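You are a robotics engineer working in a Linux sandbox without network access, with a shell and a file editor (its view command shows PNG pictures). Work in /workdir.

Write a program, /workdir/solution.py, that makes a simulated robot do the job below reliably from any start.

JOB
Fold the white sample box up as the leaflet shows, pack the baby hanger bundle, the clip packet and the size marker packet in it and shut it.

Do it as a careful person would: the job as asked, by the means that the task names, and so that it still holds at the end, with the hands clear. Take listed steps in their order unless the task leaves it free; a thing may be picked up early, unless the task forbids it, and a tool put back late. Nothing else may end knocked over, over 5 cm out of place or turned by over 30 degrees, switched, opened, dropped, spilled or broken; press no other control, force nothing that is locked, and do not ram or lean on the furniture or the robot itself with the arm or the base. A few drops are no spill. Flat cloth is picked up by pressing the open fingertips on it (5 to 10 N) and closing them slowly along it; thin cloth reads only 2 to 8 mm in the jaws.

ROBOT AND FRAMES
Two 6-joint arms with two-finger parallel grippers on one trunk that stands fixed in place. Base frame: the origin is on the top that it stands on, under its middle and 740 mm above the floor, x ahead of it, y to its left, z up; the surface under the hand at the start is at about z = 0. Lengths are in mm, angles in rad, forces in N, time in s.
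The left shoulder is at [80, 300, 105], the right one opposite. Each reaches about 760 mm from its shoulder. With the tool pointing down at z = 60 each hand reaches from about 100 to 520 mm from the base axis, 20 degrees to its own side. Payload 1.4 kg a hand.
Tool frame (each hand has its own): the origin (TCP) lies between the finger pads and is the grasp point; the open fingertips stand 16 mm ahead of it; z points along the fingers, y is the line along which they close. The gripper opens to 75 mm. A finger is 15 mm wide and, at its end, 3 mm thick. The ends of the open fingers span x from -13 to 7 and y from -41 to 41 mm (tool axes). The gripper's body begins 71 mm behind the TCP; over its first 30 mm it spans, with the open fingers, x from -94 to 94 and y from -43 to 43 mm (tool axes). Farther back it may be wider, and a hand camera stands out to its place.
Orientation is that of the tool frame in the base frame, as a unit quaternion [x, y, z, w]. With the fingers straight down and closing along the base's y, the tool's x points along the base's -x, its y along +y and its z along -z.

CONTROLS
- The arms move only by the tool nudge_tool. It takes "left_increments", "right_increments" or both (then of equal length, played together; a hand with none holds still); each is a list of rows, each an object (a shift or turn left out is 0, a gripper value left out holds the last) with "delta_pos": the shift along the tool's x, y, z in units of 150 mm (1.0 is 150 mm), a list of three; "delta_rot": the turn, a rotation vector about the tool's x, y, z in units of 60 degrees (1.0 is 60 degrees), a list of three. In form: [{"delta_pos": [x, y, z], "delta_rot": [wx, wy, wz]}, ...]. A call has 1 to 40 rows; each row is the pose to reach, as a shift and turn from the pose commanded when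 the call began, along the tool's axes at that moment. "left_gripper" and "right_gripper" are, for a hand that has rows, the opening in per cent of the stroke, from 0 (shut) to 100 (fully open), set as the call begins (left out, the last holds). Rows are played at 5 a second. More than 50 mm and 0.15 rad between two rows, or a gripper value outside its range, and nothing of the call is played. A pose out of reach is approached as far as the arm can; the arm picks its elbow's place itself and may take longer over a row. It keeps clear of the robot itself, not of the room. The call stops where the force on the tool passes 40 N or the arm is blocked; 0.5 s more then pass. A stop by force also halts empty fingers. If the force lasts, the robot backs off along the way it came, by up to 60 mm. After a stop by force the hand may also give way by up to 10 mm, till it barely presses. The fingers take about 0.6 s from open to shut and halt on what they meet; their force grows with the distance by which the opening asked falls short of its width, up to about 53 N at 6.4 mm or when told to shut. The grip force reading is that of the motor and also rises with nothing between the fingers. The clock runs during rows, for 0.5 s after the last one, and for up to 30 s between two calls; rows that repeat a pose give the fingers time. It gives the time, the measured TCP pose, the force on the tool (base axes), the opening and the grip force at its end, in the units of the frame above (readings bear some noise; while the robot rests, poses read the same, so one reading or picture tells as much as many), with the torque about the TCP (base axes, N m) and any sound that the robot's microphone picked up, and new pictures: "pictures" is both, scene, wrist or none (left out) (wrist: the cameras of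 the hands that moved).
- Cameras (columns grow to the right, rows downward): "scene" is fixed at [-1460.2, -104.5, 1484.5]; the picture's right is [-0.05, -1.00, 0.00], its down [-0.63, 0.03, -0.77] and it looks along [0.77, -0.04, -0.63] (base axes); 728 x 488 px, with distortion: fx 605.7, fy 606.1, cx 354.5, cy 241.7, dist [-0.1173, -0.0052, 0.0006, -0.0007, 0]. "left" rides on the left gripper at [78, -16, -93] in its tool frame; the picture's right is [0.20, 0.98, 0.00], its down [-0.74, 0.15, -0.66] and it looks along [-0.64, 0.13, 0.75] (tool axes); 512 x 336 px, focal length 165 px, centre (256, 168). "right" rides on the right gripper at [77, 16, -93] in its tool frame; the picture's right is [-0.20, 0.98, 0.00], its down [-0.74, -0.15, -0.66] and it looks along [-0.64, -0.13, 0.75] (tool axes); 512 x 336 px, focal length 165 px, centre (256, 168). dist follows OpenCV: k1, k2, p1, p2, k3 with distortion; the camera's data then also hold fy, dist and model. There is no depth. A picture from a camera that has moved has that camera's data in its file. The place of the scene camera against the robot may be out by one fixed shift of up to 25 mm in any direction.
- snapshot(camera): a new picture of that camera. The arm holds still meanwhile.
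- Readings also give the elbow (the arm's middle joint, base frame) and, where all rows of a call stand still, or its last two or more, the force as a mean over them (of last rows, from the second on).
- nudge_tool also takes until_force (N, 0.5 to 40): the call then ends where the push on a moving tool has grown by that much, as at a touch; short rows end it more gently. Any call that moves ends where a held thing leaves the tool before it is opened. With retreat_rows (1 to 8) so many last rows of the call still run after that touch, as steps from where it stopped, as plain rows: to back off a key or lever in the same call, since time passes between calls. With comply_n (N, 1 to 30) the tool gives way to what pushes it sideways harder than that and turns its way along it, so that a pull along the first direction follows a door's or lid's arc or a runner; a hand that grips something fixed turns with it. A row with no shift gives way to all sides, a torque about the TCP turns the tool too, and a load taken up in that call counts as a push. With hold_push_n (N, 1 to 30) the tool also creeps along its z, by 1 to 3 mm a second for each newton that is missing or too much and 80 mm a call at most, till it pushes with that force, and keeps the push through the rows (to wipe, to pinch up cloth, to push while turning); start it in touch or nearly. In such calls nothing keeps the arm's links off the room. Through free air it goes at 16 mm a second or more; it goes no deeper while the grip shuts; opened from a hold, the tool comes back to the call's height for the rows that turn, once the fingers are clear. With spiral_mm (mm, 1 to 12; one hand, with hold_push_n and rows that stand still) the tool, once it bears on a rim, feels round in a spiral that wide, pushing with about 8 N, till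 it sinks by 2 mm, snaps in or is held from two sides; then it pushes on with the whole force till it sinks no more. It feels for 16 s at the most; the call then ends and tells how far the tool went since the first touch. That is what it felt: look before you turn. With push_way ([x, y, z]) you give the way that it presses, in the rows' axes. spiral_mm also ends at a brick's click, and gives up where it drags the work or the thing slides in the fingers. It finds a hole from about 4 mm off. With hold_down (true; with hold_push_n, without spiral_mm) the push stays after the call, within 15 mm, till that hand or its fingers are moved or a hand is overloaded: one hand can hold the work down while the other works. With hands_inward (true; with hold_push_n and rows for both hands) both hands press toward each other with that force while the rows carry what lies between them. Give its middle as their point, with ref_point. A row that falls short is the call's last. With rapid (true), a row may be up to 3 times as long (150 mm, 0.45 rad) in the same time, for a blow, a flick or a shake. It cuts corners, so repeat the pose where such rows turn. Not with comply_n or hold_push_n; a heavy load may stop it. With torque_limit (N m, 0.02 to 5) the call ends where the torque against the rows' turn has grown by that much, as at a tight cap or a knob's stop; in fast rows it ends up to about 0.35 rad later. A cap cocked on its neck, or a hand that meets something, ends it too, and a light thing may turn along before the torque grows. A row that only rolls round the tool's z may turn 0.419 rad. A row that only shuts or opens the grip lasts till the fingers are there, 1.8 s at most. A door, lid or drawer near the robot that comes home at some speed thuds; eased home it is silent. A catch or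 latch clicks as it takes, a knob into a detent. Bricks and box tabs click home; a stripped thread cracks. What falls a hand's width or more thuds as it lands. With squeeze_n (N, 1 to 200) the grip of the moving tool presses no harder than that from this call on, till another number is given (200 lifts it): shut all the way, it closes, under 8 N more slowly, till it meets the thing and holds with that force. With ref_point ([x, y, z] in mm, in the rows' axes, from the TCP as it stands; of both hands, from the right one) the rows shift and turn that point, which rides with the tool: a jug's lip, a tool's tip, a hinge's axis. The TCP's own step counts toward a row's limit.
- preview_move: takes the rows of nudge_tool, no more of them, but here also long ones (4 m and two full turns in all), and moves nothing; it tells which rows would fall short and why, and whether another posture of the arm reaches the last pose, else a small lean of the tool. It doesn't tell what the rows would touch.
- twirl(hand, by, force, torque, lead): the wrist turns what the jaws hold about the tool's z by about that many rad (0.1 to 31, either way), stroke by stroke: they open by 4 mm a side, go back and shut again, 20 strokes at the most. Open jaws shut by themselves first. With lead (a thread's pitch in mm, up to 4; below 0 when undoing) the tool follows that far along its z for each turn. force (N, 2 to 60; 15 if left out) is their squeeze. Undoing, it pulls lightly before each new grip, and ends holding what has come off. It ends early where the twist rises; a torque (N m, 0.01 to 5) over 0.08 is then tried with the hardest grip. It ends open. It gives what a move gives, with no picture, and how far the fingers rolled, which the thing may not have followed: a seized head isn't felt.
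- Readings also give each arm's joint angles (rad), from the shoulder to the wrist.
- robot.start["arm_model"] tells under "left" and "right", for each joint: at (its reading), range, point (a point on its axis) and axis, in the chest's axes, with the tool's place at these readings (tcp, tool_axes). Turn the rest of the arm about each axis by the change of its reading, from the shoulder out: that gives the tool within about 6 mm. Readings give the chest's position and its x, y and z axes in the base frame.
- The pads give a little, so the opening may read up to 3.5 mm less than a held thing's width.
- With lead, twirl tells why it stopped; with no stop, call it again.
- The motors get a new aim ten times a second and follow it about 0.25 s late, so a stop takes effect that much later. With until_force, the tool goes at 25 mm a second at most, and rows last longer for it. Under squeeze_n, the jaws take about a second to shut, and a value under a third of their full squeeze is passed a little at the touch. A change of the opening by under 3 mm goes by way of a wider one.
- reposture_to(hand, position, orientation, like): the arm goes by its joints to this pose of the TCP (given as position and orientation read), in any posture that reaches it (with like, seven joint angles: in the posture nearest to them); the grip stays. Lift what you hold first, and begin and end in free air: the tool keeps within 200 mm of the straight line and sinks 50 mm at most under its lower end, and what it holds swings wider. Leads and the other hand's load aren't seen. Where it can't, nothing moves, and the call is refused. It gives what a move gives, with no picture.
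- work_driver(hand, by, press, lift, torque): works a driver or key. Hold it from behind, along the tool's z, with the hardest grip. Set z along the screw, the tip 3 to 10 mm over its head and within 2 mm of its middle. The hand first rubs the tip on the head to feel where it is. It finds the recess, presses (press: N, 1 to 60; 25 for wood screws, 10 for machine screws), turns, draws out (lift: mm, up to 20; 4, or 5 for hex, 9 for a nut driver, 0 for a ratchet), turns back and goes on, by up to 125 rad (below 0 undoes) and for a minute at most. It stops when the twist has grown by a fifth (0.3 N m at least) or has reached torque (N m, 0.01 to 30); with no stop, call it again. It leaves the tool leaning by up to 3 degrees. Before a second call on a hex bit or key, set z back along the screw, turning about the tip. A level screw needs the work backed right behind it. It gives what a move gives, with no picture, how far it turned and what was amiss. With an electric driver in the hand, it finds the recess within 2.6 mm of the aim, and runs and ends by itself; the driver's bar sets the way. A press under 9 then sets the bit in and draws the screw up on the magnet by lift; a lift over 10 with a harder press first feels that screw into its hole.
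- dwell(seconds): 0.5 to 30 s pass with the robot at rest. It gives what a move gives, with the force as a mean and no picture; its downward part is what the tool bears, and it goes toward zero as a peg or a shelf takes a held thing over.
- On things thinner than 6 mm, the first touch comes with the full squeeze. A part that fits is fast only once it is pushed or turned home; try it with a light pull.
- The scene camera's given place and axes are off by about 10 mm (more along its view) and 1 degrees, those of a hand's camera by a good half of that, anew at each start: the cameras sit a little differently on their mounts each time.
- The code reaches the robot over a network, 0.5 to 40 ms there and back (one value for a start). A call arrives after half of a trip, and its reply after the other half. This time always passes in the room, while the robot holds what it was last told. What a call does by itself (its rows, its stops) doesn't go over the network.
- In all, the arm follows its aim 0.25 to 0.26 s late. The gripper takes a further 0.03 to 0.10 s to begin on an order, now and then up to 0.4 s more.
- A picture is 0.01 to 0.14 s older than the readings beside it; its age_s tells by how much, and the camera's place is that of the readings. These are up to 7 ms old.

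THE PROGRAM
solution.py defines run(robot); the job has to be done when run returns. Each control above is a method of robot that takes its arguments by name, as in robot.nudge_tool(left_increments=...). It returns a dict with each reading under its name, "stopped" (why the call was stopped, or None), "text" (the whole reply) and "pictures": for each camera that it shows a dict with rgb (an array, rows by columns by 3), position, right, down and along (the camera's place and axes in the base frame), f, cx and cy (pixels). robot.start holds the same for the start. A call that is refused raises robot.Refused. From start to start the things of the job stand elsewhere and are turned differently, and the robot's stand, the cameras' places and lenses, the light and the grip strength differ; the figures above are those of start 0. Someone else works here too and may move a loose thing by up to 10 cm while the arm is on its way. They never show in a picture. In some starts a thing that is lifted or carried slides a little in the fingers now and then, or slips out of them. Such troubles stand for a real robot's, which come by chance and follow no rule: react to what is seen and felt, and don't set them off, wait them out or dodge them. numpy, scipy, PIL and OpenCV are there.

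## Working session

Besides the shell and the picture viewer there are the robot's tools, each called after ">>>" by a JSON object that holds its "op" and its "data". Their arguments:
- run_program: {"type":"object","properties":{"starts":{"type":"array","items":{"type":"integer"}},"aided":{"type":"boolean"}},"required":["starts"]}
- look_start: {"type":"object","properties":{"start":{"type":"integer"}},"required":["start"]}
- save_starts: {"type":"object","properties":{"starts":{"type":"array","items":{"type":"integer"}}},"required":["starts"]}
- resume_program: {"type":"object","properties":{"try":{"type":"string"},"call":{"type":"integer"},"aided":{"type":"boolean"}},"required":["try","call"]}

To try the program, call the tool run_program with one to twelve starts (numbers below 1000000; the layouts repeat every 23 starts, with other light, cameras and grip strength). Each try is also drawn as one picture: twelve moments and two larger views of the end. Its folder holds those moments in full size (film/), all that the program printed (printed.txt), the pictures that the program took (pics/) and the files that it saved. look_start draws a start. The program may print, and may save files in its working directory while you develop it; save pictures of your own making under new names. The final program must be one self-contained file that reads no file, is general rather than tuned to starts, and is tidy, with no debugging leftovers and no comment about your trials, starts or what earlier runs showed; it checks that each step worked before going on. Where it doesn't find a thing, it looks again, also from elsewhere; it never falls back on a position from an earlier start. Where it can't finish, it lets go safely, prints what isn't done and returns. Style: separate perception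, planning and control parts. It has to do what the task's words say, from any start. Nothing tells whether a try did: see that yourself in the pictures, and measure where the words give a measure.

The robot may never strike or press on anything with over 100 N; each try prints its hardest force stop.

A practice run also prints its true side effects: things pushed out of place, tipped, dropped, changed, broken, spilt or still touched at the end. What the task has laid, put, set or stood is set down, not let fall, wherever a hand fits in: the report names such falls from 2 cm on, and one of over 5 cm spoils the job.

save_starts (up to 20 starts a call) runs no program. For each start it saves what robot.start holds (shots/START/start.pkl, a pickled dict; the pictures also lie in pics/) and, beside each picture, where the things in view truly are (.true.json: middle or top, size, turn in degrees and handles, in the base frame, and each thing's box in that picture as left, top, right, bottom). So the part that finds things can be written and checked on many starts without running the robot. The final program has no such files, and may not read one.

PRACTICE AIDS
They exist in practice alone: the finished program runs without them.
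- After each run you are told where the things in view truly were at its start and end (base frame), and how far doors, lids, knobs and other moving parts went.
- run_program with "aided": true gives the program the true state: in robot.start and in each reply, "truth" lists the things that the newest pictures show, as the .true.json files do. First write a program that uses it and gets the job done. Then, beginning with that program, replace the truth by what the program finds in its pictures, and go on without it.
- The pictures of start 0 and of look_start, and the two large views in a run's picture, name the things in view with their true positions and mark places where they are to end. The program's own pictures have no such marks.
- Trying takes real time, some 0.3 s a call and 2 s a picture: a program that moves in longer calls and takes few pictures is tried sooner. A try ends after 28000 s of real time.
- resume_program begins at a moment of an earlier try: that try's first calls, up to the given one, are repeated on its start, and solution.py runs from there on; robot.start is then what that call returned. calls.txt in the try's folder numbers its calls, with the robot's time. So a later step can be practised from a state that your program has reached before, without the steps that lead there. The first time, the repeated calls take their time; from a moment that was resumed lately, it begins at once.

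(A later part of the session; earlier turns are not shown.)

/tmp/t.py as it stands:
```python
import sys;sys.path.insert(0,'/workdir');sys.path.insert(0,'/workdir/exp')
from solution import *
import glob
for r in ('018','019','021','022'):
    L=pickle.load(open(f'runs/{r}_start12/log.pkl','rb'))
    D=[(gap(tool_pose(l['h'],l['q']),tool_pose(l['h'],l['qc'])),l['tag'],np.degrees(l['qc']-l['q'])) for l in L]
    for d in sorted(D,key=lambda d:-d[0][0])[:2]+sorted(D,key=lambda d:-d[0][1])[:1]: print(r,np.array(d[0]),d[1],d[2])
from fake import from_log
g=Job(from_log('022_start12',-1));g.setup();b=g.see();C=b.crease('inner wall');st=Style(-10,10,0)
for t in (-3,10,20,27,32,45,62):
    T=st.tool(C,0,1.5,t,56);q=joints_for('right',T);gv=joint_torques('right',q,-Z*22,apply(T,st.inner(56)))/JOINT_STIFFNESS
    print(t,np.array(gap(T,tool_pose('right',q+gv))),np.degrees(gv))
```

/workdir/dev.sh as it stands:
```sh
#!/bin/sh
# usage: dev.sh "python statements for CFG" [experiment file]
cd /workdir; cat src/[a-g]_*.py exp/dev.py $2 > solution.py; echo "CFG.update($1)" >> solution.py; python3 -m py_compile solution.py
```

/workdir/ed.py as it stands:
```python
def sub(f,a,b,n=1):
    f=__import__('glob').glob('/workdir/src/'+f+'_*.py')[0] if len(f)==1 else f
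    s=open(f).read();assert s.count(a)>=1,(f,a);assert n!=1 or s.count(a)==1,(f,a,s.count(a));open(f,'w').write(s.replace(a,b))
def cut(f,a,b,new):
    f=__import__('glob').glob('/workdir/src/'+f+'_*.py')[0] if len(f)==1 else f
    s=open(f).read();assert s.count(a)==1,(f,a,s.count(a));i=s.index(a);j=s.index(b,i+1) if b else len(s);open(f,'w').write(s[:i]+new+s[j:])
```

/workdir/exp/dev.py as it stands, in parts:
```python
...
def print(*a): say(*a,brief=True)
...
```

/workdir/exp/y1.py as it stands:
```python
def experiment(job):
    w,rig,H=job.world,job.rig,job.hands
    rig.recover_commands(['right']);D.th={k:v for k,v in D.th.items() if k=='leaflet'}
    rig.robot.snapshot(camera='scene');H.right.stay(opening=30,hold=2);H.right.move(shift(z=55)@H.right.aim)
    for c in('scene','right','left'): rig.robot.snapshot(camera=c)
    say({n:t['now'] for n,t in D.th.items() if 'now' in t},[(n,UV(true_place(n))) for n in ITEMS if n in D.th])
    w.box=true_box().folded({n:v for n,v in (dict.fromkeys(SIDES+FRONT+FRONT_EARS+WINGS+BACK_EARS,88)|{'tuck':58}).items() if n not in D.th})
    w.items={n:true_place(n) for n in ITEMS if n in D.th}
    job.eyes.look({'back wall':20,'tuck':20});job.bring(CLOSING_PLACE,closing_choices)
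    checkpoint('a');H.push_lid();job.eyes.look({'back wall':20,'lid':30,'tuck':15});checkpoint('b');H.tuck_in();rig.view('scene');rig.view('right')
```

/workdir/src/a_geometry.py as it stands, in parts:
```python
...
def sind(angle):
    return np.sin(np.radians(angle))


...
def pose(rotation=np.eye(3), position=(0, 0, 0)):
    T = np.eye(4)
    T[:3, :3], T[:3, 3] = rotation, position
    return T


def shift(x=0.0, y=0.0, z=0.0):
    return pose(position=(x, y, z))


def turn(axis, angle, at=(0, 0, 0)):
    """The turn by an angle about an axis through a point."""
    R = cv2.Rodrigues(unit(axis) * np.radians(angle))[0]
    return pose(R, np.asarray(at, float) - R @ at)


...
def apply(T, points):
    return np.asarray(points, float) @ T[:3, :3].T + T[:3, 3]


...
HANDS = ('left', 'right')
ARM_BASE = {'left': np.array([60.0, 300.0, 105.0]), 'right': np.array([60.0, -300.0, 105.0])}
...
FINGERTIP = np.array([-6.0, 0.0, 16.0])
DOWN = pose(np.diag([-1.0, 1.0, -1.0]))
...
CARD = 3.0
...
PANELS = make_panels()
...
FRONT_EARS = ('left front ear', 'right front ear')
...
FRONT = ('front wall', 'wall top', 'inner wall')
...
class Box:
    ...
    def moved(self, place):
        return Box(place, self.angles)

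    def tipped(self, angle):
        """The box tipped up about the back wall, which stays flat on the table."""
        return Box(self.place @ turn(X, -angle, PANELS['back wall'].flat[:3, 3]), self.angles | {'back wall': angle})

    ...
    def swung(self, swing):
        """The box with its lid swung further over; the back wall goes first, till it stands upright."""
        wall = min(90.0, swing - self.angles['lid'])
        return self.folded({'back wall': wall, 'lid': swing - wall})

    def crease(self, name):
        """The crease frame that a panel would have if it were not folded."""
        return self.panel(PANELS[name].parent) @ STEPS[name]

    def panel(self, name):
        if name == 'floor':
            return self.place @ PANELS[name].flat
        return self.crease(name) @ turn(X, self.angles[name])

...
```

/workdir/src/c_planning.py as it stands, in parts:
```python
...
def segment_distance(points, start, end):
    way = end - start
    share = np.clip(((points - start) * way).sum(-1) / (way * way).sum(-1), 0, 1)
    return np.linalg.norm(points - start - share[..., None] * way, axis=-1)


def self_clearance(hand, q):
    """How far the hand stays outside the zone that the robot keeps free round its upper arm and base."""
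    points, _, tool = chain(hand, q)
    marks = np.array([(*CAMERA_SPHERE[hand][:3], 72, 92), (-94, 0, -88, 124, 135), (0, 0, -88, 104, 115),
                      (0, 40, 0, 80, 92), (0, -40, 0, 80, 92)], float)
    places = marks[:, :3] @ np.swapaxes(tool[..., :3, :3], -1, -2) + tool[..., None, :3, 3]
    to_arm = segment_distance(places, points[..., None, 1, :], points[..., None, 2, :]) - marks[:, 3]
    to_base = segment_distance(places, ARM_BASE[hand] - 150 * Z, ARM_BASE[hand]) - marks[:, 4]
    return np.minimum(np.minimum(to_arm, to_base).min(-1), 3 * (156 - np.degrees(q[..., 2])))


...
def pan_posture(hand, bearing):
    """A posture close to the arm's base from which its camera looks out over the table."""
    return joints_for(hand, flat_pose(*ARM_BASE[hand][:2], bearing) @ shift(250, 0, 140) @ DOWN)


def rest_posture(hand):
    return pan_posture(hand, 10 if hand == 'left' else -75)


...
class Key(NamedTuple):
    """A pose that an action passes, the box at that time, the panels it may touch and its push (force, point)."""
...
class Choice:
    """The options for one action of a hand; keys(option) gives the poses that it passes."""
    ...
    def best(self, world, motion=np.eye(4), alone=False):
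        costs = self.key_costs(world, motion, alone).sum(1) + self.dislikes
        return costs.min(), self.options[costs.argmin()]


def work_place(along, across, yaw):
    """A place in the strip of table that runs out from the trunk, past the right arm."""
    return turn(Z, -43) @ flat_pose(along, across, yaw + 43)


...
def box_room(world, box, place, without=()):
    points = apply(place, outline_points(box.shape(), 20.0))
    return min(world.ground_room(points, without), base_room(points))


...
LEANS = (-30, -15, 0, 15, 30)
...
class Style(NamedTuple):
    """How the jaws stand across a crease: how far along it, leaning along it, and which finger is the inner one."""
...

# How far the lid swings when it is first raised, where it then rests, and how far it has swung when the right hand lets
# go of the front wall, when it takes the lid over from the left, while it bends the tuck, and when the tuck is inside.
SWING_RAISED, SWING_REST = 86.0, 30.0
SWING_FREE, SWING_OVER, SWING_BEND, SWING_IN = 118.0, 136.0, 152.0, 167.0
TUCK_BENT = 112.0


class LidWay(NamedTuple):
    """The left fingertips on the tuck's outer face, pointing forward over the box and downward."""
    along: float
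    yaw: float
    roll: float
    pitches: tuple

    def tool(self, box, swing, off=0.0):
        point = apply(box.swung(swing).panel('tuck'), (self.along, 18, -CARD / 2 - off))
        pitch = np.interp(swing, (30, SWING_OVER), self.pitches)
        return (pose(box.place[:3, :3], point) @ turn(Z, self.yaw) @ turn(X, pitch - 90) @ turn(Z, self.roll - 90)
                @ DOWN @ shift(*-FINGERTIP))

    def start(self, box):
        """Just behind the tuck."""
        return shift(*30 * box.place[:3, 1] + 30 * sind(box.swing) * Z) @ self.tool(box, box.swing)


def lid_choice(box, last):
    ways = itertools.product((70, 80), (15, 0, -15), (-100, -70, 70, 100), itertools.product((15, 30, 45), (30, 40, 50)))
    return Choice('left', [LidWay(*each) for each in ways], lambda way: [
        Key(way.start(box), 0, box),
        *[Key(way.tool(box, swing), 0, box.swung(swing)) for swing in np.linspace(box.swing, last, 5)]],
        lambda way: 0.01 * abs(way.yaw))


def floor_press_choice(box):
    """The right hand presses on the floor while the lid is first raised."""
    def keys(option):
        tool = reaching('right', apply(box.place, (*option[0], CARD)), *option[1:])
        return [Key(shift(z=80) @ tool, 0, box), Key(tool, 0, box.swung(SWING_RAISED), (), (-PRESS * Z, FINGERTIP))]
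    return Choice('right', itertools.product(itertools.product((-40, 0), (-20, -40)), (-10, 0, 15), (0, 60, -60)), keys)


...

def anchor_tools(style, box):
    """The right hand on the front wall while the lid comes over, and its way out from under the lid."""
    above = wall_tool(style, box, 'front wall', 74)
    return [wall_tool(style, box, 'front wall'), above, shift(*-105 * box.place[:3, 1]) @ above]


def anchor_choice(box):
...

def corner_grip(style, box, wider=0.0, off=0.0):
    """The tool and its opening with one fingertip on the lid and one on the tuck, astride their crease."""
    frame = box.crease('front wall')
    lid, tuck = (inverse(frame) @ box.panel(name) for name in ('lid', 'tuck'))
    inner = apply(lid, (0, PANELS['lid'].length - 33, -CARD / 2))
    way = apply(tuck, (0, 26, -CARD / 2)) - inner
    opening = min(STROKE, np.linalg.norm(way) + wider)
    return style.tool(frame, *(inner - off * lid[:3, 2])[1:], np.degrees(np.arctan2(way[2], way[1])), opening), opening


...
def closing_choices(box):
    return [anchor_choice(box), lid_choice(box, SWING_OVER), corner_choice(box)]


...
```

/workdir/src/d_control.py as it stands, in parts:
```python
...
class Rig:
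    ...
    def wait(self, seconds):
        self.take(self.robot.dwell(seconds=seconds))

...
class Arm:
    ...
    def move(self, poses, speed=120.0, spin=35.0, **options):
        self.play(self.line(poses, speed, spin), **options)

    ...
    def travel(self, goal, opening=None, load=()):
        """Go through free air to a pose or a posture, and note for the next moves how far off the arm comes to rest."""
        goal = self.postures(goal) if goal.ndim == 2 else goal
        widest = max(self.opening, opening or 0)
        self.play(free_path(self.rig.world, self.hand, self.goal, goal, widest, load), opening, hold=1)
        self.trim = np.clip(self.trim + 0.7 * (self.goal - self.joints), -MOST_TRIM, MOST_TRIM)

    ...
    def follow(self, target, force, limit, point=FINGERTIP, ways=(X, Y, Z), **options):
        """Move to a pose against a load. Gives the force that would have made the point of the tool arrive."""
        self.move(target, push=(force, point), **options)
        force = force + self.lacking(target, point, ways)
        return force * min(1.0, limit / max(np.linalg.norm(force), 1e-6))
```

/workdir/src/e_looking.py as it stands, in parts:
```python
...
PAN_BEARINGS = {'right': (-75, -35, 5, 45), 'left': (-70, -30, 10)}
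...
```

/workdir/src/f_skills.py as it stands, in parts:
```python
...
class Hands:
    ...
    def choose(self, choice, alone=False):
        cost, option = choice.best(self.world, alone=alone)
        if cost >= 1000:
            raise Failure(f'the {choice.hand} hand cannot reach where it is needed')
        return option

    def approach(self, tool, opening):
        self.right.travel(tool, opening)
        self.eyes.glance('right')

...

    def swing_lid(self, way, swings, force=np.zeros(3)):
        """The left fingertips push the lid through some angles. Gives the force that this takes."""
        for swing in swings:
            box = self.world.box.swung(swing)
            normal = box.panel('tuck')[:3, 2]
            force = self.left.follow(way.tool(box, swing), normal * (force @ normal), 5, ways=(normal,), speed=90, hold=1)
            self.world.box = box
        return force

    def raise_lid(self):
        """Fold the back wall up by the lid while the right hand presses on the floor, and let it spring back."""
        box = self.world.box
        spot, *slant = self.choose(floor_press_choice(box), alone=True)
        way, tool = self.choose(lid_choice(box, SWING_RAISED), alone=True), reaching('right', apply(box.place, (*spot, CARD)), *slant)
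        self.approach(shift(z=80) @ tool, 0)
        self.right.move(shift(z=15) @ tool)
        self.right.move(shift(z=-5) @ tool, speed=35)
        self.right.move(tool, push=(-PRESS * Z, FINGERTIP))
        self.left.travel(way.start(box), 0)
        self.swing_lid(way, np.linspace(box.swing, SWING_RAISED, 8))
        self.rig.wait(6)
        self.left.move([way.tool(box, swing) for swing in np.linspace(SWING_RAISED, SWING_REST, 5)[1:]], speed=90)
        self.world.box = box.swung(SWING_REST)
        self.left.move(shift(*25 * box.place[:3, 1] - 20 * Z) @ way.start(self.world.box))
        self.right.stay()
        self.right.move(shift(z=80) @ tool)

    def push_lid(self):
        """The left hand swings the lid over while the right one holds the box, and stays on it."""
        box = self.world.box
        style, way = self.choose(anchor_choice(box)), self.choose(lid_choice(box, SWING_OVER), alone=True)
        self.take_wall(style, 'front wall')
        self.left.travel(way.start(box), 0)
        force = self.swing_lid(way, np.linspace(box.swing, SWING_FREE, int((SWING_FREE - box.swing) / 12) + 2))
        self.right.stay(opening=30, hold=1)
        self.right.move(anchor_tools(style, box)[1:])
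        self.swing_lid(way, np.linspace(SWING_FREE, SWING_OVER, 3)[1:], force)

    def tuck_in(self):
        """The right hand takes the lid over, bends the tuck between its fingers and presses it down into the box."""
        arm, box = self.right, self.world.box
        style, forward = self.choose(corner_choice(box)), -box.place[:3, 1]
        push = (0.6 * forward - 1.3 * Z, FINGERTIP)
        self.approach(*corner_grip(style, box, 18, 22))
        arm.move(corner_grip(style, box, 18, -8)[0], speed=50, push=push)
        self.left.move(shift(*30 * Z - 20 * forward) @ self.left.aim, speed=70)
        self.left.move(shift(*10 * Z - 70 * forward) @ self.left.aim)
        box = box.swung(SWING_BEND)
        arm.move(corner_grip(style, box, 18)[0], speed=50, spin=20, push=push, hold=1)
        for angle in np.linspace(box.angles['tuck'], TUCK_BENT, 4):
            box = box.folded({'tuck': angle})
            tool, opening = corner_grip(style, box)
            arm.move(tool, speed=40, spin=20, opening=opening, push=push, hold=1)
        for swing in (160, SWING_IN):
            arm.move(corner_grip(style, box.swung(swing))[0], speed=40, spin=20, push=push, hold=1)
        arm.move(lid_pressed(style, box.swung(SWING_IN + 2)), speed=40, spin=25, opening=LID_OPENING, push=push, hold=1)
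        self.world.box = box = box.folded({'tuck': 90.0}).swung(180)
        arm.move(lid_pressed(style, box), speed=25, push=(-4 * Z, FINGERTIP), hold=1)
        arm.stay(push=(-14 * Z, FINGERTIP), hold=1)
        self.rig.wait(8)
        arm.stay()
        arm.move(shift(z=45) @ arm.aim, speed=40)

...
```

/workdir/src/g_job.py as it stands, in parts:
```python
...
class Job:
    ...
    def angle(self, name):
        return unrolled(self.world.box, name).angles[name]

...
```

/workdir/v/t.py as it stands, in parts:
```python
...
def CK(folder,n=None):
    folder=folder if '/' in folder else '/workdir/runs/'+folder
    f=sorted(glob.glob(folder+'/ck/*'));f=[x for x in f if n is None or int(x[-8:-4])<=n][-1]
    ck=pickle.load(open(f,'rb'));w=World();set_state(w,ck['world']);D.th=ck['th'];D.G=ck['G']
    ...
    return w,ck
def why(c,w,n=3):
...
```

```bash
cd /workdir && sed -n 1,408p src/a_geometry.py
```

```text
"""Fold the white sample box, pack three things in it and shut it.

Parts: geometry (poses, arm and box models), perception, planning, control and the job.
Lengths are in mm. Angles are in degrees, except for joint angles, which are in radians.
"""
import contextlib
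import copy
import itertools
import re
from typing import NamedTuple

import cv2
import numpy as np
from scipy.linalg import block_diag
from scipy.sparse import csr_matrix
from scipy.sparse.csgraph import dijkstra
from scipy.spatial import KDTree
from scipy.spatial.distance import cdist
from scipy.spatial.transform import Rotation

# ======================================================================================
# Geometry: poses
# ======================================================================================

X, Y, Z = np.eye(3)


class Failure(Exception):
    """A step could not be done."""


def sind(angle):
    return np.sin(np.radians(angle))


def cosd(angle):
    return np.cos(np.radians(angle))


def wrap(angle):
    return (angle + 180.0) % 360.0 - 180.0


def unit(v):
    return np.asarray(v, float) / np.linalg.norm(v, axis=-1, keepdims=True)


def pose(rotation=np.eye(3), position=(0, 0, 0)):
    T = np.eye(4)
    T[:3, :3], T[:3, 3] = rotation, position
    return T


def shift(x=0.0, y=0.0, z=0.0):
    return pose(position=(x, y, z))


def turn(axis, angle, at=(0, 0, 0)):
    """The turn by an angle about an axis through a point."""
    R = cv2.Rodrigues(unit(axis) * np.radians(angle))[0]
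    return pose(R, np.asarray(at, float) - R @ at)


def flat_pose(x, y, yaw):
    return shift(x, y) @ turn(Z, yaw)


def yaw_of(T):
    return np.degrees(np.arctan2(T[1, 0], T[0, 0]))


def inverse(T):
    return pose(T[:3, :3].T, -T[:3, :3].T @ T[:3, 3])


def apply(T, points):
    return np.asarray(points, float) @ T[:3, :3].T + T[:3, 3]


def rotation_vector(R):
    return Rotation.from_matrix(R).as_rotvec()


def between(A, B, share):
    step = cv2.Rodrigues(rotation_vector(A[:3, :3].T @ B[:3, :3]) * share)[0]
    return pose(A[:3, :3] @ step, A[:3, 3] * (1 - share) + B[:3, 3] * share)


def small_motion(values):
    return pose(cv2.Rodrigues(np.radians(values[:3]))[0], values[3:6])


def screws(axes, points):
    """Turns by one degree about axes through points, as rows: the turn and the motion of the origin."""
    return np.radians(np.concatenate([axes, np.cross(points, axes)], -1))


def frame_screws(T):
    """The six parts of a small motion of a frame, as such rows."""
    return np.vstack([screws(T[:3, :3].T, T[:3, 3]), np.c_[np.zeros((3, 3)), T[:3, :3].T]])


def gap(A, B):
    """Distance and angle between two poses."""
    cosine = (np.trace(A[:3, :3].T @ B[:3, :3]) - 1) / 2
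    return np.linalg.norm(A[:3, 3] - B[:3, 3]), np.degrees(np.arccos(np.clip(cosine, -1, 1)))


# ======================================================================================
# Geometry: the arms
# ======================================================================================

HANDS = ('left', 'right')
ARM_BASE = {'left': np.array([60.0, 300.0, 105.0]), 'right': np.array([60.0, -300.0, 105.0])}
LINKS = np.array([[0, 0, 0], [20, 0, 0], [0, 0, 264], [-60, 0, 245], [0, 0, 74.3], [0, 0, 0]])
JOINT_AXES = np.array([Z, Y, Y, Y, -X, Z])
JOINT_CROSS = np.cross(np.eye(3), JOINT_AXES[:, None])
WRIST_TO_TCP = np.array([45.0, 0.0, 165.6])
JOINT_LOW = np.array([-2.58, -1.535, 0.45, -1.535, -1.535, -2.059])
JOINT_HIGH = np.array([2.58, 2.059, 3.054, 1.535, 1.535, 2.059])
JOINT_STIFFNESS = np.array([80.0, 80.0, 80.0, 10.0, 10.0, 10.0])
MAX_GIVE = 90.0
STROKE = 75.0
FINGERTIP = np.array([-6.0, 0.0, 16.0])
DOWN = pose(np.diag([-1.0, 1.0, -1.0]))


def chain(hand, q):
    """The points and axes of the joints and the pose of the tool, for one or many postures."""
    angles = np.asarray(q)[..., None, None]
    steps = np.zeros(angles.shape[:-2] + (4, 4))
    steps[..., :3, :3] = np.eye(3) + np.sin(angles) * JOINT_CROSS + (1 - np.cos(angles)) * (JOINT_CROSS @ JOINT_CROSS)
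    steps[..., :3, 3], steps[..., 3, 3] = LINKS, 1.0
    steps[..., 0, :3, 3] = ARM_BASE[hand]
    for k in range(1, 6):
        steps[..., k, :, :] = steps[..., k - 1, :, :] @ steps[..., k, :, :]
    axes = (steps[..., :3, :3] @ JOINT_AXES[..., None])[..., 0]
    return steps[..., :3, 3], axes, steps[..., 5, :, :] @ shift(*WRIST_TO_TCP)


def tool_pose(hand, q):
    return chain(hand, q)[2]


def joints_for(hand, poses):
    """Joint angles for a tool pose or an array of them; NaN where it is out of reach."""
    poses = np.asarray(poses)
    x_axis, z_axis = poses[..., :3, 0], poses[..., :3, 2]
    wrist = poses[..., :3, 3] - poses[..., :3, :3] @ WRIST_TO_TCP - ARM_BASE[hand]
    swing = np.arctan2(wrist[..., 1], wrist[..., 0])
    c, s = np.cos(swing), np.sin(swing)
    sideways = np.arcsin(np.clip(c * z_axis[..., 1] - s * z_axis[..., 0], -1, 1))
    pitch = np.arctan2(c * z_axis[..., 0] + s * z_axis[..., 1], z_axis[..., 2])
    pitch = (pitch + np.pi / 4) % (2 * np.pi) - np.pi / 4
    unrolled = np.stack([c * np.cos(pitch), s * np.cos(pitch), -np.sin(pitch)], -1)
    roll = np.arctan2((x_axis * np.cross(z_axis, unrolled)).sum(-1), (x_axis * unrolled).sum(-1))
    upper, fore, last = LINKS[2, 2], np.linalg.norm(LINKS[3]), LINKS[4, 2]
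    out = np.hypot(wrist[..., 0], wrist[..., 1]) - LINKS[1, 0] - last * np.sin(pitch)
    up = wrist[..., 2] - last * np.cos(pitch)
    cosine = (out ** 2 + up ** 2 - upper ** 2 - fore ** 2) / (2 * upper * fore)
    bend = np.where(np.abs(cosine) <= 1, np.arccos(np.clip(cosine, -1, 1)), np.nan)
    shoulder = np.arctan2(out, up) - np.arctan2(fore * np.sin(bend), upper + fore * np.cos(bend))
    elbow = bend + np.arctan2(-LINKS[3, 0], LINKS[3, 2])
    return np.stack([swing, shoulder, elbow, pitch - shoulder - elbow, sideways, roll], -1)


def joint_margin(q):
    """Degrees left to the nearest joint limit."""
    return np.nan_to_num(np.degrees(np.minimum(q - JOINT_LOW, JOINT_HIGH - q).min(-1)), nan=-90.0)


def compliance(hand, q, point):
    """How far a point of the tool gives way to a force, in mm a newton."""
    points, axes, tool = chain(hand, q)
    levers = np.cross(axes, apply(tool, point) - points)
    return levers.T @ (levers / JOINT_STIFFNESS[:, None]) / 1000.0


def joint_give(hand, q, force, point):
    """How far the soft joints must be overdriven for a force at a point of the tool; for one or many postures."""
    points, axes, tool = chain(hand, q)
    where = (tool[..., :3, :3] @ np.asarray(point)[..., None])[..., 0] + tool[..., :3, 3]
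    moments = np.cross((where[..., None, :] - points) / 1000.0, np.asarray(force)[..., None, :])
    give = (moments * axes).sum(-1) / JOINT_STIFFNESS
    lead = np.linalg.norm(tool_pose(hand, q + give)[..., :3, 3] - tool[..., :3, 3], axis=-1, keepdims=True)
    return give * np.minimum(1.0, MAX_GIVE / np.maximum(lead, 1.0))


# A hand's errors are 18 numbers: the offsets of its joints (degrees), then a small motion of its camera on the mount
# and one of the arm's base.
USUAL_ERRORS = np.r_[np.zeros(12), 0.0, -0.65, 0.0, np.zeros(3)]
ERROR_SPREAD = np.array([0.8, 0.4, 0.4, 2.2, 2.2, 2.2, 0.5, 0.5, 0.5, 4, 4, 7, 0.25, 0.25, 0.01, 7, 7, 2])
WRIST_SAG = 0.011 * np.array([0, 0, 0, 1, 1, 0])


def joint_errors(hand, q, errors):
    """How far the joints stand beyond their readings: by their offsets, and as the wrist sags under the hand."""
    points, axes, _ = chain(hand, q)
    levers = (np.cross(Z, points[..., 5:, :] + 43 * axes[..., 5:, :] - points) * axes).sum(-1)
    return np.radians(errors[:6] + WRIST_SAG * levers)


def base_error(hand, errors):
    return shift(*ARM_BASE[hand]) @ small_motion(errors[12:]) @ shift(*-ARM_BASE[hand])


def other_hand(hand):
    return HANDS[hand == 'left']


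# ======================================================================================
# Geometry: the box
# ======================================================================================
# Box frame: origin under the middle of the floor, x to its right, y toward the lid.
# Crease frame of a panel: x along its crease, y into the panel, z out of its inner face.

CARD = 3.0


class Slab:
    """A convex plate: an outline in the x-y plane and a thickness about that plane."""

    def __init__(self, outline, thickness):
        self.outline = np.c_[np.array(outline, float)[:, :2], np.zeros(len(outline))]
        self.sides = np.roll(self.outline, -1, 0) - self.outline
        outward = unit(np.cross(self.sides, Z))
        self.outward = outward * np.sign(((self.outline - self.outline.mean(0)) * outward).sum(1))[:, None]
        self.normals = np.vstack([self.outward, Z, -Z])
        self.limits = np.r_[(self.outline * self.outward).sum(1), thickness / 2, thickness / 2]
        self.low, self.high = self.outline.min(0) - Z * thickness / 2, self.outline.max(0) + Z * thickness / 2

    def holds(self, frame, points):
        return (apply(inverse(frame), points) @ self.normals.T <= self.limits).all(-1)

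    def distance(self, frame, points):
        """The distance of points from the slab's bounding block."""
        local = (points - frame[:3, 3]) @ frame[:3, :3]
        return beyond(np.maximum(self.low - local, local - self.high))

    def depth(self, frame, eye, rays):
        """How far each ray goes till it meets the slab."""
        normals = self.normals @ frame[:3, :3].T
        slopes = rays @ normals.T
        reach = (self.limits - normals @ (eye - frame[:3, 3])) / np.where(slopes == 0, 1e-9, slopes)
        enter = np.where(slopes < 0, reach, 0).max(1)
        return np.where(enter < np.where(slopes >= 0, reach, np.inf).min(1), enter, np.inf)


def beyond(outside):
    """Signed distance from a block, given how far outside a point is along each of its axes."""
    return np.linalg.norm(np.maximum(outside, 0), axis=-1) + np.minimum(outside.max(-1), 0)


class Panel(Slab):
    """A panel of the blank, given by its crease and its outline as the blank lies flat."""

    def __init__(self, parent, crease, outward, outline):
        outward = np.array([*outward, 0.0])
        self.parent = parent
        self.flat = pose(np.stack([np.cross(outward, Z), outward, Z], 1), (*crease, CARD / 2))
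        super().__init__(apply(inverse(self.flat), np.c_[outline, np.zeros(len(outline))]), CARD)
        self.length = self.high[1]


def symmetric(right_half):
    return right_half + [(-x, y) for x, y in reversed(right_half)]


def make_panels():
    panels = {
        'floor': Panel(None, (0, 0), (0, 1), symmetric([(111.5, -91.5), (111.5, 91.5)])),
        'front wall': Panel('floor', (0, -91.5), (0, -1), symmetric([(111.8, -91.5), (111.8, -149.7)])),
        'wall top': Panel('front wall', (0, -149.7), (0, -1), symmetric([(109.2, -149.7), (109.2, -156.5)])),
        'inner wall': Panel('wall top', (0, -156.5), (0, -1), symmetric([(109.2, -156.5), (106.3, -212.8)])),
        'back wall': Panel('floor', (0, 91.5), (0, 1), symmetric([(111.5, 91.5), (111.5, 149.6)])),
        'lid': Panel('back wall', (0, 149.6), (0, 1), symmetric([(107.3, 149.6), (107.3, 323.0)])),
        'tuck': Panel('lid', (0, 323.0), (0, 1), symmetric([(102.5, 323.0), (90.8, 373.1)])),
    }
    side = [(111.5, -88.2), (169.9, -88.2), (169.9, 88.2), (111.5, 88.2)]
    ear = [(114.3, 88.2), (168.0, 88.2), (168.0, 128.3), (158.0, 148.4), (114.3, 148.4)]
    wing = [(107.1, 155.9), (121.2, 159.5), (135.8, 173.5), (157.4, 211.2), (157.4, 297.1), (107.1, 317.0)]
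    for name, s in (('left', -1), ('right', 1)):
        panels[f'{name} side'] = Panel('floor', (s * 111.5, 0), (s, 0), [(s * x, y) for x, y in side])
        panels[f'{name} lid wing'] = Panel('lid', (s * 107.1, 254.0), (s, 0), [(s * x, y) for x, y in wing])
        for end, e in (('front', -1), ('back', 1)):
            panels[f'{name} {end} ear'] = Panel(f'{name} side', (s * 141.0, e * 88.2), (0, e),
                                                [(s * x, e * y) for x, y in ear])
    return panels


PANELS = make_panels()
CREASES = [name for name in PANELS if name != 'floor']
STEPS = {name: inverse(PANELS[p.parent].flat) @ p.flat for name, p in PANELS.items() if p.parent}
SIDES = ('left side', 'right side')
FRONT_EARS = ('left front ear', 'right front ear')
BACK_EARS = ('left back ear', 'right back ear')
WINGS = ('left lid wing', 'right lid wing')
FRONT = ('front wall', 'wall top', 'inner wall')


def hangs_on(name, crease):
    return name is not None and (name == crease or hangs_on(PANELS[name].parent, crease))


# For each crease, which panels turn with it.
TURNS_WITH = {crease: np.array([hangs_on(name, crease) for name in PANELS]) for crease in PANELS}


class Box:
    """Where the box lies and how far each crease is folded."""

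    def __init__(self, place, angles=None):
        self.place = place
        self.angles = {name: 0.0 for name in CREASES} | dict(angles or {})

    def folded(self, angles):
        return Box(self.place, self.angles | angles)

    def moved(self, place):
        return Box(place, self.angles)

    def tipped(self, angle):
        """The box tipped up about the back wall, which stays flat on the table."""
        return Box(self.place @ turn(X, -angle, PANELS['back wall'].flat[:3, 3]), self.angles | {'back wall': angle})

    @property
    def swing(self):
        """How far the lid has turned in all, from lying flat behind the box (0) to shut (180)."""
        return self.angles['back wall'] + self.angles['lid']

    def swung(self, swing):
        """The box with its lid swung further over; the back wall goes first, till it stands upright."""
        wall = min(90.0, swing - self.angles['lid'])
        return self.folded({'back wall': wall, 'lid': swing - wall})

    def crease(self, name):
        """The crease frame that a panel would have if it were not folded."""
        return self.panel(PANELS[name].parent) @ STEPS[name]

    def panel(self, name):
        if name == 'floor':
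            return self.place @ PANELS[name].flat
        return self.crease(name) @ turn(X, self.angles[name])

    def frames(self):
        """The frames of all panels, in the order of PANELS."""
        frames = {'floor': self.panel('floor')}
        for name in CREASES:
            frames[name] = frames[PANELS[name].parent] @ STEPS[name] @ turn(X, self.angles[name])
        return np.array([frames[name] for name in PANELS])

    def shape(self):
        return list(zip(self.moved(np.eye(4)).frames(), PANELS.values()))


# ======================================================================================
# Geometry: the leaflet and the things to pack
# ======================================================================================
# A shape is a list of slabs, each with its frame.

LEAFLET_WIDTH, LEAFLET_DEPTH, LEAFLET_HEIGHT, LEAFLET_LEAN = 420.0, 193.0, 265.0, 21.0
ITEM_HEIGHT = 17.0


def block(length, width, height, frame=np.eye(4)):
    return frame @ shift(z=height / 2), Slab(symmetric([(length / 2, -width / 2), (length / 2, width / 2)]), height)


def wire(points, width):
    """The shape of a bent wire that lies on the table."""
    points = np.array(points, float)
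    return [block(np.linalg.norm(b - a) + width / 2, width, ITEM_HEIGHT,
                  flat_pose(*(a + b) / 2, np.degrees(np.arctan2(*(b - a)[::-1]))))
            for a, b in zip(points, points[1:])]


def placed_shape(place, shape):
    return [(place @ frame, slab) for frame, slab in shape]


def outline_points(shape, spacing=12.0):
    """Points all along the edges of a shape."""
    return np.vstack([apply(frame, np.linspace(start, start + side, int(np.linalg.norm(side) / spacing) + 2))
                      for frame, slab in shape for start, side in zip(slab.outline, slab.sides)])


def make_leaflet():
    slope = LEAFLET_HEIGHT / cosd(LEAFLET_LEAN)
    face = shift(y=-LEAFLET_DEPTH / 2) @ turn(X, 90 - LEAFLET_LEAN) @ shift(y=slope / 2)
    return [block(LEAFLET_WIDTH, slope, 1.0, face), block(LEAFLET_WIDTH, LEAFLET_DEPTH, 1.0)]


class Item(NamedTuple):
    """A thing to pack. The jaws close along its y, on a part of the given width whose middle is at grip_y."""
    shape: list
    width: float
    grip_y: float
    solid: bool


LEAFLET = make_leaflet()
HANGER_FRAME = [(0, -5), (80, 23), (87, 32), (82, 41.5), (-82, 41.5), (-87, 32), (-80, 23), (0, -5)]
HANGER_HOOK = [(0, -5), (2, -16), (12, -23), (12, -35), (2, -42), (-9, -38), (-13, -29)]
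ITEMS = {
    'baby hanger bundle': Item(wire(HANGER_FRAME, 6.0) + wire(HANGER_HOOK, 6.0), 6.0, 41.5, False),
    'clip packet': Item([block(85.0, 45.0, ITEM_HEIGHT)], 45.0, 0.0, True),
    'size marker packet': Item([block(70.0, 40.0, ITEM_HEIGHT)], 40.0, 0.0, True),
}
```

```bash
cd /workdir && ls runs/062_start12 runs/062_start12/ck; tail -5 runs/062_start12/calls.txt | cut -c1-600; ls runs/062_start12/pics | tail -4
```

```text
runs/062_start12:
calls.txt
ck
film
film.png
full.txt
log.pkl
pics
printed.txt
solution.py
views

runs/062_start12/ck:
0088.pkl
0105.pkl
0111.pkl
0122.pkl
519 1111.8 s nudge_tool
520 1112.8 s dwell
521 1112.8 s snapshot
522 1117.2 s nudge_tool
523 1118.1 s nudge_tool
559_right.json
559_right.png
578_right.json
578_right.png
```

```bash
cd /workdir && cat ed.py
python3 - <<'E'
from ed import *
cut('a','    def tipped(self, angle):','    @property\n    def swing','')
sub('c','''    return np.minimum(np.minimum(to_arm, to_base).min(-1), 3 * (156 - np.degrees(q[..., 2])))''','''    to_trunk = segment_distance(np.zeros(2), points[..., 2:4, :2], points[..., 3:5, :2]).min(-1) - 108
    wrist = points[..., 4, :] - ARM_BASE[hand]
    ahead = wrist[..., 0] * np.cos(q[..., 0]) + wrist[..., 1] * np.sin(q[..., 0]) - 60
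    return np.min([to_arm.min(-1), to_base.min(-1), to_trunk, ahead, 3 * (156 - np.degrees(q[..., 2]))], 0)''')
sub('c','''"""How far the hand stays outside the zone that the robot keeps free round its upper arm and base."""''','''"""How far an arm stays outside the zones that the robot keeps free round its upper arm, its base and the trunk."""''')
cut('c','# How far the lid swings when it is first raised','def floor_press_choice','''# How far the lid swings when it is first raised, where it then rests, and how far it has swung when the right hand
# takes it over from the left, while it bends the tuck, and when the tuck is inside.
SWING_RAISED, SWING_REST = 86.0, 30.0
SWING_OVER, SWING_BEND, SWING_IN = 136.0, 152.0, 167.0
TUCK_BENT = 112.0


class LidWay(NamedTuple):
    """The left fingertips point forward and downward: on the tuck while the lid is low, then on the lid's back."""
    along: float
    yaw: float
    roll: float
    pitches: tuple

    def tool(self, box, swing):
        on_tuck, on_lid = (apply(box.swung(swing).panel(name), (self.along, y, -CARD / 2))
                           for name, y in (('tuck', 18), ('lid', PANELS['lid'].length - 22)))
        point = on_tuck + (on_lid - on_tuck) * np.interp(swing, (55, 95), (0, 1))
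        pitch = np.interp(swing, (SWING_REST, SWING_OVER), self.pitches)
        return (pose(box.place[:3, :3], point) @ turn(Z, self.yaw) @ turn(X, pitch - 90) @ turn(Z, self.roll - 90)
                @ DOWN @ shift(*-FINGERTIP))

    def start(self, box):
        """Just behind the tuck."""
        return shift(*30 * box.place[:3, 1] + 30 * sind(box.swing) * Z) @ self.tool(box, box.swing)


def lid_choice(box, last):
    ways = itertools.product((70, 80), (15, 0, -15), (-100, -70, 70, 100), itertools.product((15, 30, 45), (30, 40, 50)))
    return Choice('left', [LidWay(*each) for each in ways], lambda way: [
        Key(way.start(box), 0, box),
        *[Key(way.tool(box, swing), 0, box.swung(swing), ('lid', 'tuck')) for swing in np.linspace(box.swing, last, 5)]],
        lambda way: 0.01 * abs(way.yaw))


''')
cut('c','def anchor_tools','def corner_grip','''def stop_tool(style, box, off=0.0):
    """The shut fingers stand before the front wall as a stop, and lean away from the lid's path."""
    return style.tool(box.crease('front wall'), 5 + off, 22 + off, -32)


def stop_choice(box):
    over = box.swung(SWING_OVER)
    return Choice('right', [Style(*each) for each in itertools.product((-40, -60), LEANS, (0, 1))], lambda style: [
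        Key(stop_tool(style, box, off), 0, over, FRONT + FRONT_EARS) for off in (0, 35)], Style.dislike)


''')
sub('c','[anchor_choice(box), lid_choice','[stop_choice(box), lid_choice')
cut('f','    def swing_lid','    def raise_lid','''    def swing_lid(self, way, last):
        """The left fingertips push the lid over to an angle."""
        box, force = self.world.box, np.zeros(3)
        self.left.travel(way.start(box), 0)
        for swing in [*np.linspace(box.swing, last, int(abs(last - box.swing) / 12) + 2), last]:
            self.world.box = box.swung(swing)
            normal = self.world.box.panel('lid' if swing > 75 else 'tuck')[:3, 2]
            force = self.left.follow(way.tool(box, swing), normal * (force @ normal), 5, ways=(normal,), speed=90, hold=1)

''')
sub('f','''        self.left.travel(way.start(box), 0)
        self.swing_lid(way, np.linspace(box.swing, SWING_RAISED, 8))
''','''        self.swing_lid(way, SWING_RAISED)
''')
cut('f','    def push_lid','    def tuck_in','''    def push_lid(self):
        """The left hand swings the lid over while the right one keeps the box from sliding, and stays on it."""
        box = self.world.box
        style, way = self.choose(stop_choice(box)), self.choose(lid_choice(box, SWING_OVER), alone=True)
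        self.approach(stop_tool(style, box, 35), 0)
        self.right.move(stop_tool(style, box), speed=50)
        self.swing_lid(way, SWING_OVER)
        self.rig.wait(4)
        self.right.move(stop_tool(style, box, 35), speed=50)

''')
sub('f',"self.left.move(shift(*30 * Z - 20 * forward) @ self.left.aim, speed=70)\n        self.left.move(shift(*10 * Z - 70 * forward) @ self.left.aim)","self.left.move(shift(*45 * Z - 80 * forward) @ self.left.aim, speed=70)")
E
sed -i "s/job.eyes.look({'back wall':20,'lid':30,'tuck':15})/job.eyes.look({'lid':10})/; s/w.box=true_box().folded(.*/w.box=true_box().folded({n:v for n,v in (dict.fromkeys(SIDES+FRONT+WINGS+BACK_EARS,88)|{'tuck':58}).items() if n not in D.th}|dict.fromkeys(FRONT_EARS,89))/" exp/y1.py
./dev.sh "last=11,resume=('058_start12',74)" exp/y1.py
cat v/h.py - > v/t.py <<'E'
w,ck=CK('062_start12',105)
for c in closing_choices(w.box): why(c,w,2)
for u in (370,390,420,450):
  for yaw in (25,33,45):
    b=w.box.moved(work_place(u,-15,yaw));print(u,yaw,[round(c.best(w,alone=True)[0],1) for c in closing_choices(b)],round(box_room(w,b,b.place)))
print([self_clearance(h,rest_posture(h)) for h in HANDS],[[self_clearance(h,pan_posture(h,b+s)).round() for b in PAN_BEARINGS[h] for s in(0,-20,20)] for h in HANDS])
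E
OPENBLAS_NUM_THREADS=1 python3 - < v/t.py
```

```text
def sub(f,a,b,n=1):
    f=__import__('glob').glob('/workdir/src/'+f+'_*.py')[0] if len(f)==1 else f
    s=open(f).read();assert s.count(a)>=1,(f,a);assert n!=1 or s.count(a)==1,(f,a,s.count(a));open(f,'w').write(s.replace(a,b))
def cut(f,a,b,new):
    f=__import__('glob').glob('/workdir/src/'+f+'_*.py')[0] if len(f)==1 else f
    s=open(f).read();assert s.count(a)==1,(f,a,s.count(a));i=s.index(a);j=s.index(b,i+1) if b else len(s);open(f,'w').write(s[:i]+new+s[j:])
Style(along=-60, lean=30, flip=1) cost [0. 0.] margin [32. 19.]
    q [-30.  24.  94.  69.  42. -49.] clear [25, 41] own [133. 141.]
Style(along=-40, lean=30, flip=1) cost [0.1 0. ] margin [31. 18.]
    q [-32.  23.  96.  70.  42. -53.] clear [13, 43] own [124. 135.]
LidWay(along=80, yaw=-15, roll=70, pitches=(30, 30)) cost [0. 0. 0. 0. 0. 6.] margin [34. 33. 58. 62. 52. 37.]
    q [-36. -25. 142.  11. -37. -45.] clear [40, 37, 37, 15, 18, 0] own [ 44.  43. 122. 134. 126. 121.]
LidWay(along=80, yaw=-15, roll=70, pitches=(45, 30)) cost [0. 0. 0. 0. 0. 6.] margin [48. 48. 49. 54. 45. 37.]
    q [-53.  40.  63.  20. -23. -56.] clear [34, 33, 38, 16, 14, 0] own [ 88.  88. 143. 130. 124. 121.]
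Style(along=40, lean=30, flip=1) cost [0.  0.  0.3 0.4 0. ] margin [21. 25. 13. 10. 36.]
    q [-39.   3. 116.  78.  41. -62.] clear [39, 17, 8, 8, 18] own [51. 53. 53. 62. 35.]
Style(along=55, lean=30, flip=1) cost [0.  0.  0.4 0.6 0. ] margin [19. 22. 10.  8. 35.]
    q [-43.   3. 117.  80.  40. -66.] clear [39, 17, 8, 8, 18] own [44. 50. 51. 60. 32.]
370 25 [np.float64(0.4), np.float64(0.0), np.float64(1.1)] 43
370 33 [np.float64(0.4), np.float64(0.0), np.float64(1.4)] 35
370 45 [np.float64(0.4), np.float64(5.5), np.float64(4.0)] 15
390 25 [np.float64(0.4), np.float64(0.0), np.float64(1.0)] 40
390 33 [np.float64(0.4), np.float64(0.0), np.float64(1.5)] 40
390 45 [np.float64(0.5), np.float64(1.7), np.float64(7.0)] 16
420 25 [np.float64(0.4), np.float64(0.0), np.float64(1.1)] 38
420 33 [np.float64(0.6), np.float64(0.0), np.float64(1.8)] 47
420 45 [np.float64(0.9), np.float64(0.5), np.float64(7.8)] 21
450 25 [np.float64(0.5), np.float64(0.0), np.float64(1.2)] 34
450 33 [np.float64(0.7), np.float64(0.0), np.float64(3.0)] 52
450 45 [np.float64(5.7), np.float64(0.2), np.float64(9.1)] 21
[np.float64(nan), np.float64(nan)] [[np.float64(51.0), np.float64(-48.0), np.float64(67.0), np.float64(nan), np.float64(67.0), np.float64(nan), np.float64(nan), np.float64(nan), np.float64(nan)], [np.float64(nan), np.float64(nan), np.float64(nan), np.float64(nan), np.float64(nan), np.float64(nan), np.float64(67.0), np.float64(nan), np.float64(nan), np.float64(nan), np.float64(nan), np.float64(67.0)]]/workdir/solution.py:941: RuntimeWarning: invalid value encountered in divide
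  share = np.clip(((points - start) * way).sum(-1) / (way * way).sum(-1), 0, 1)
```

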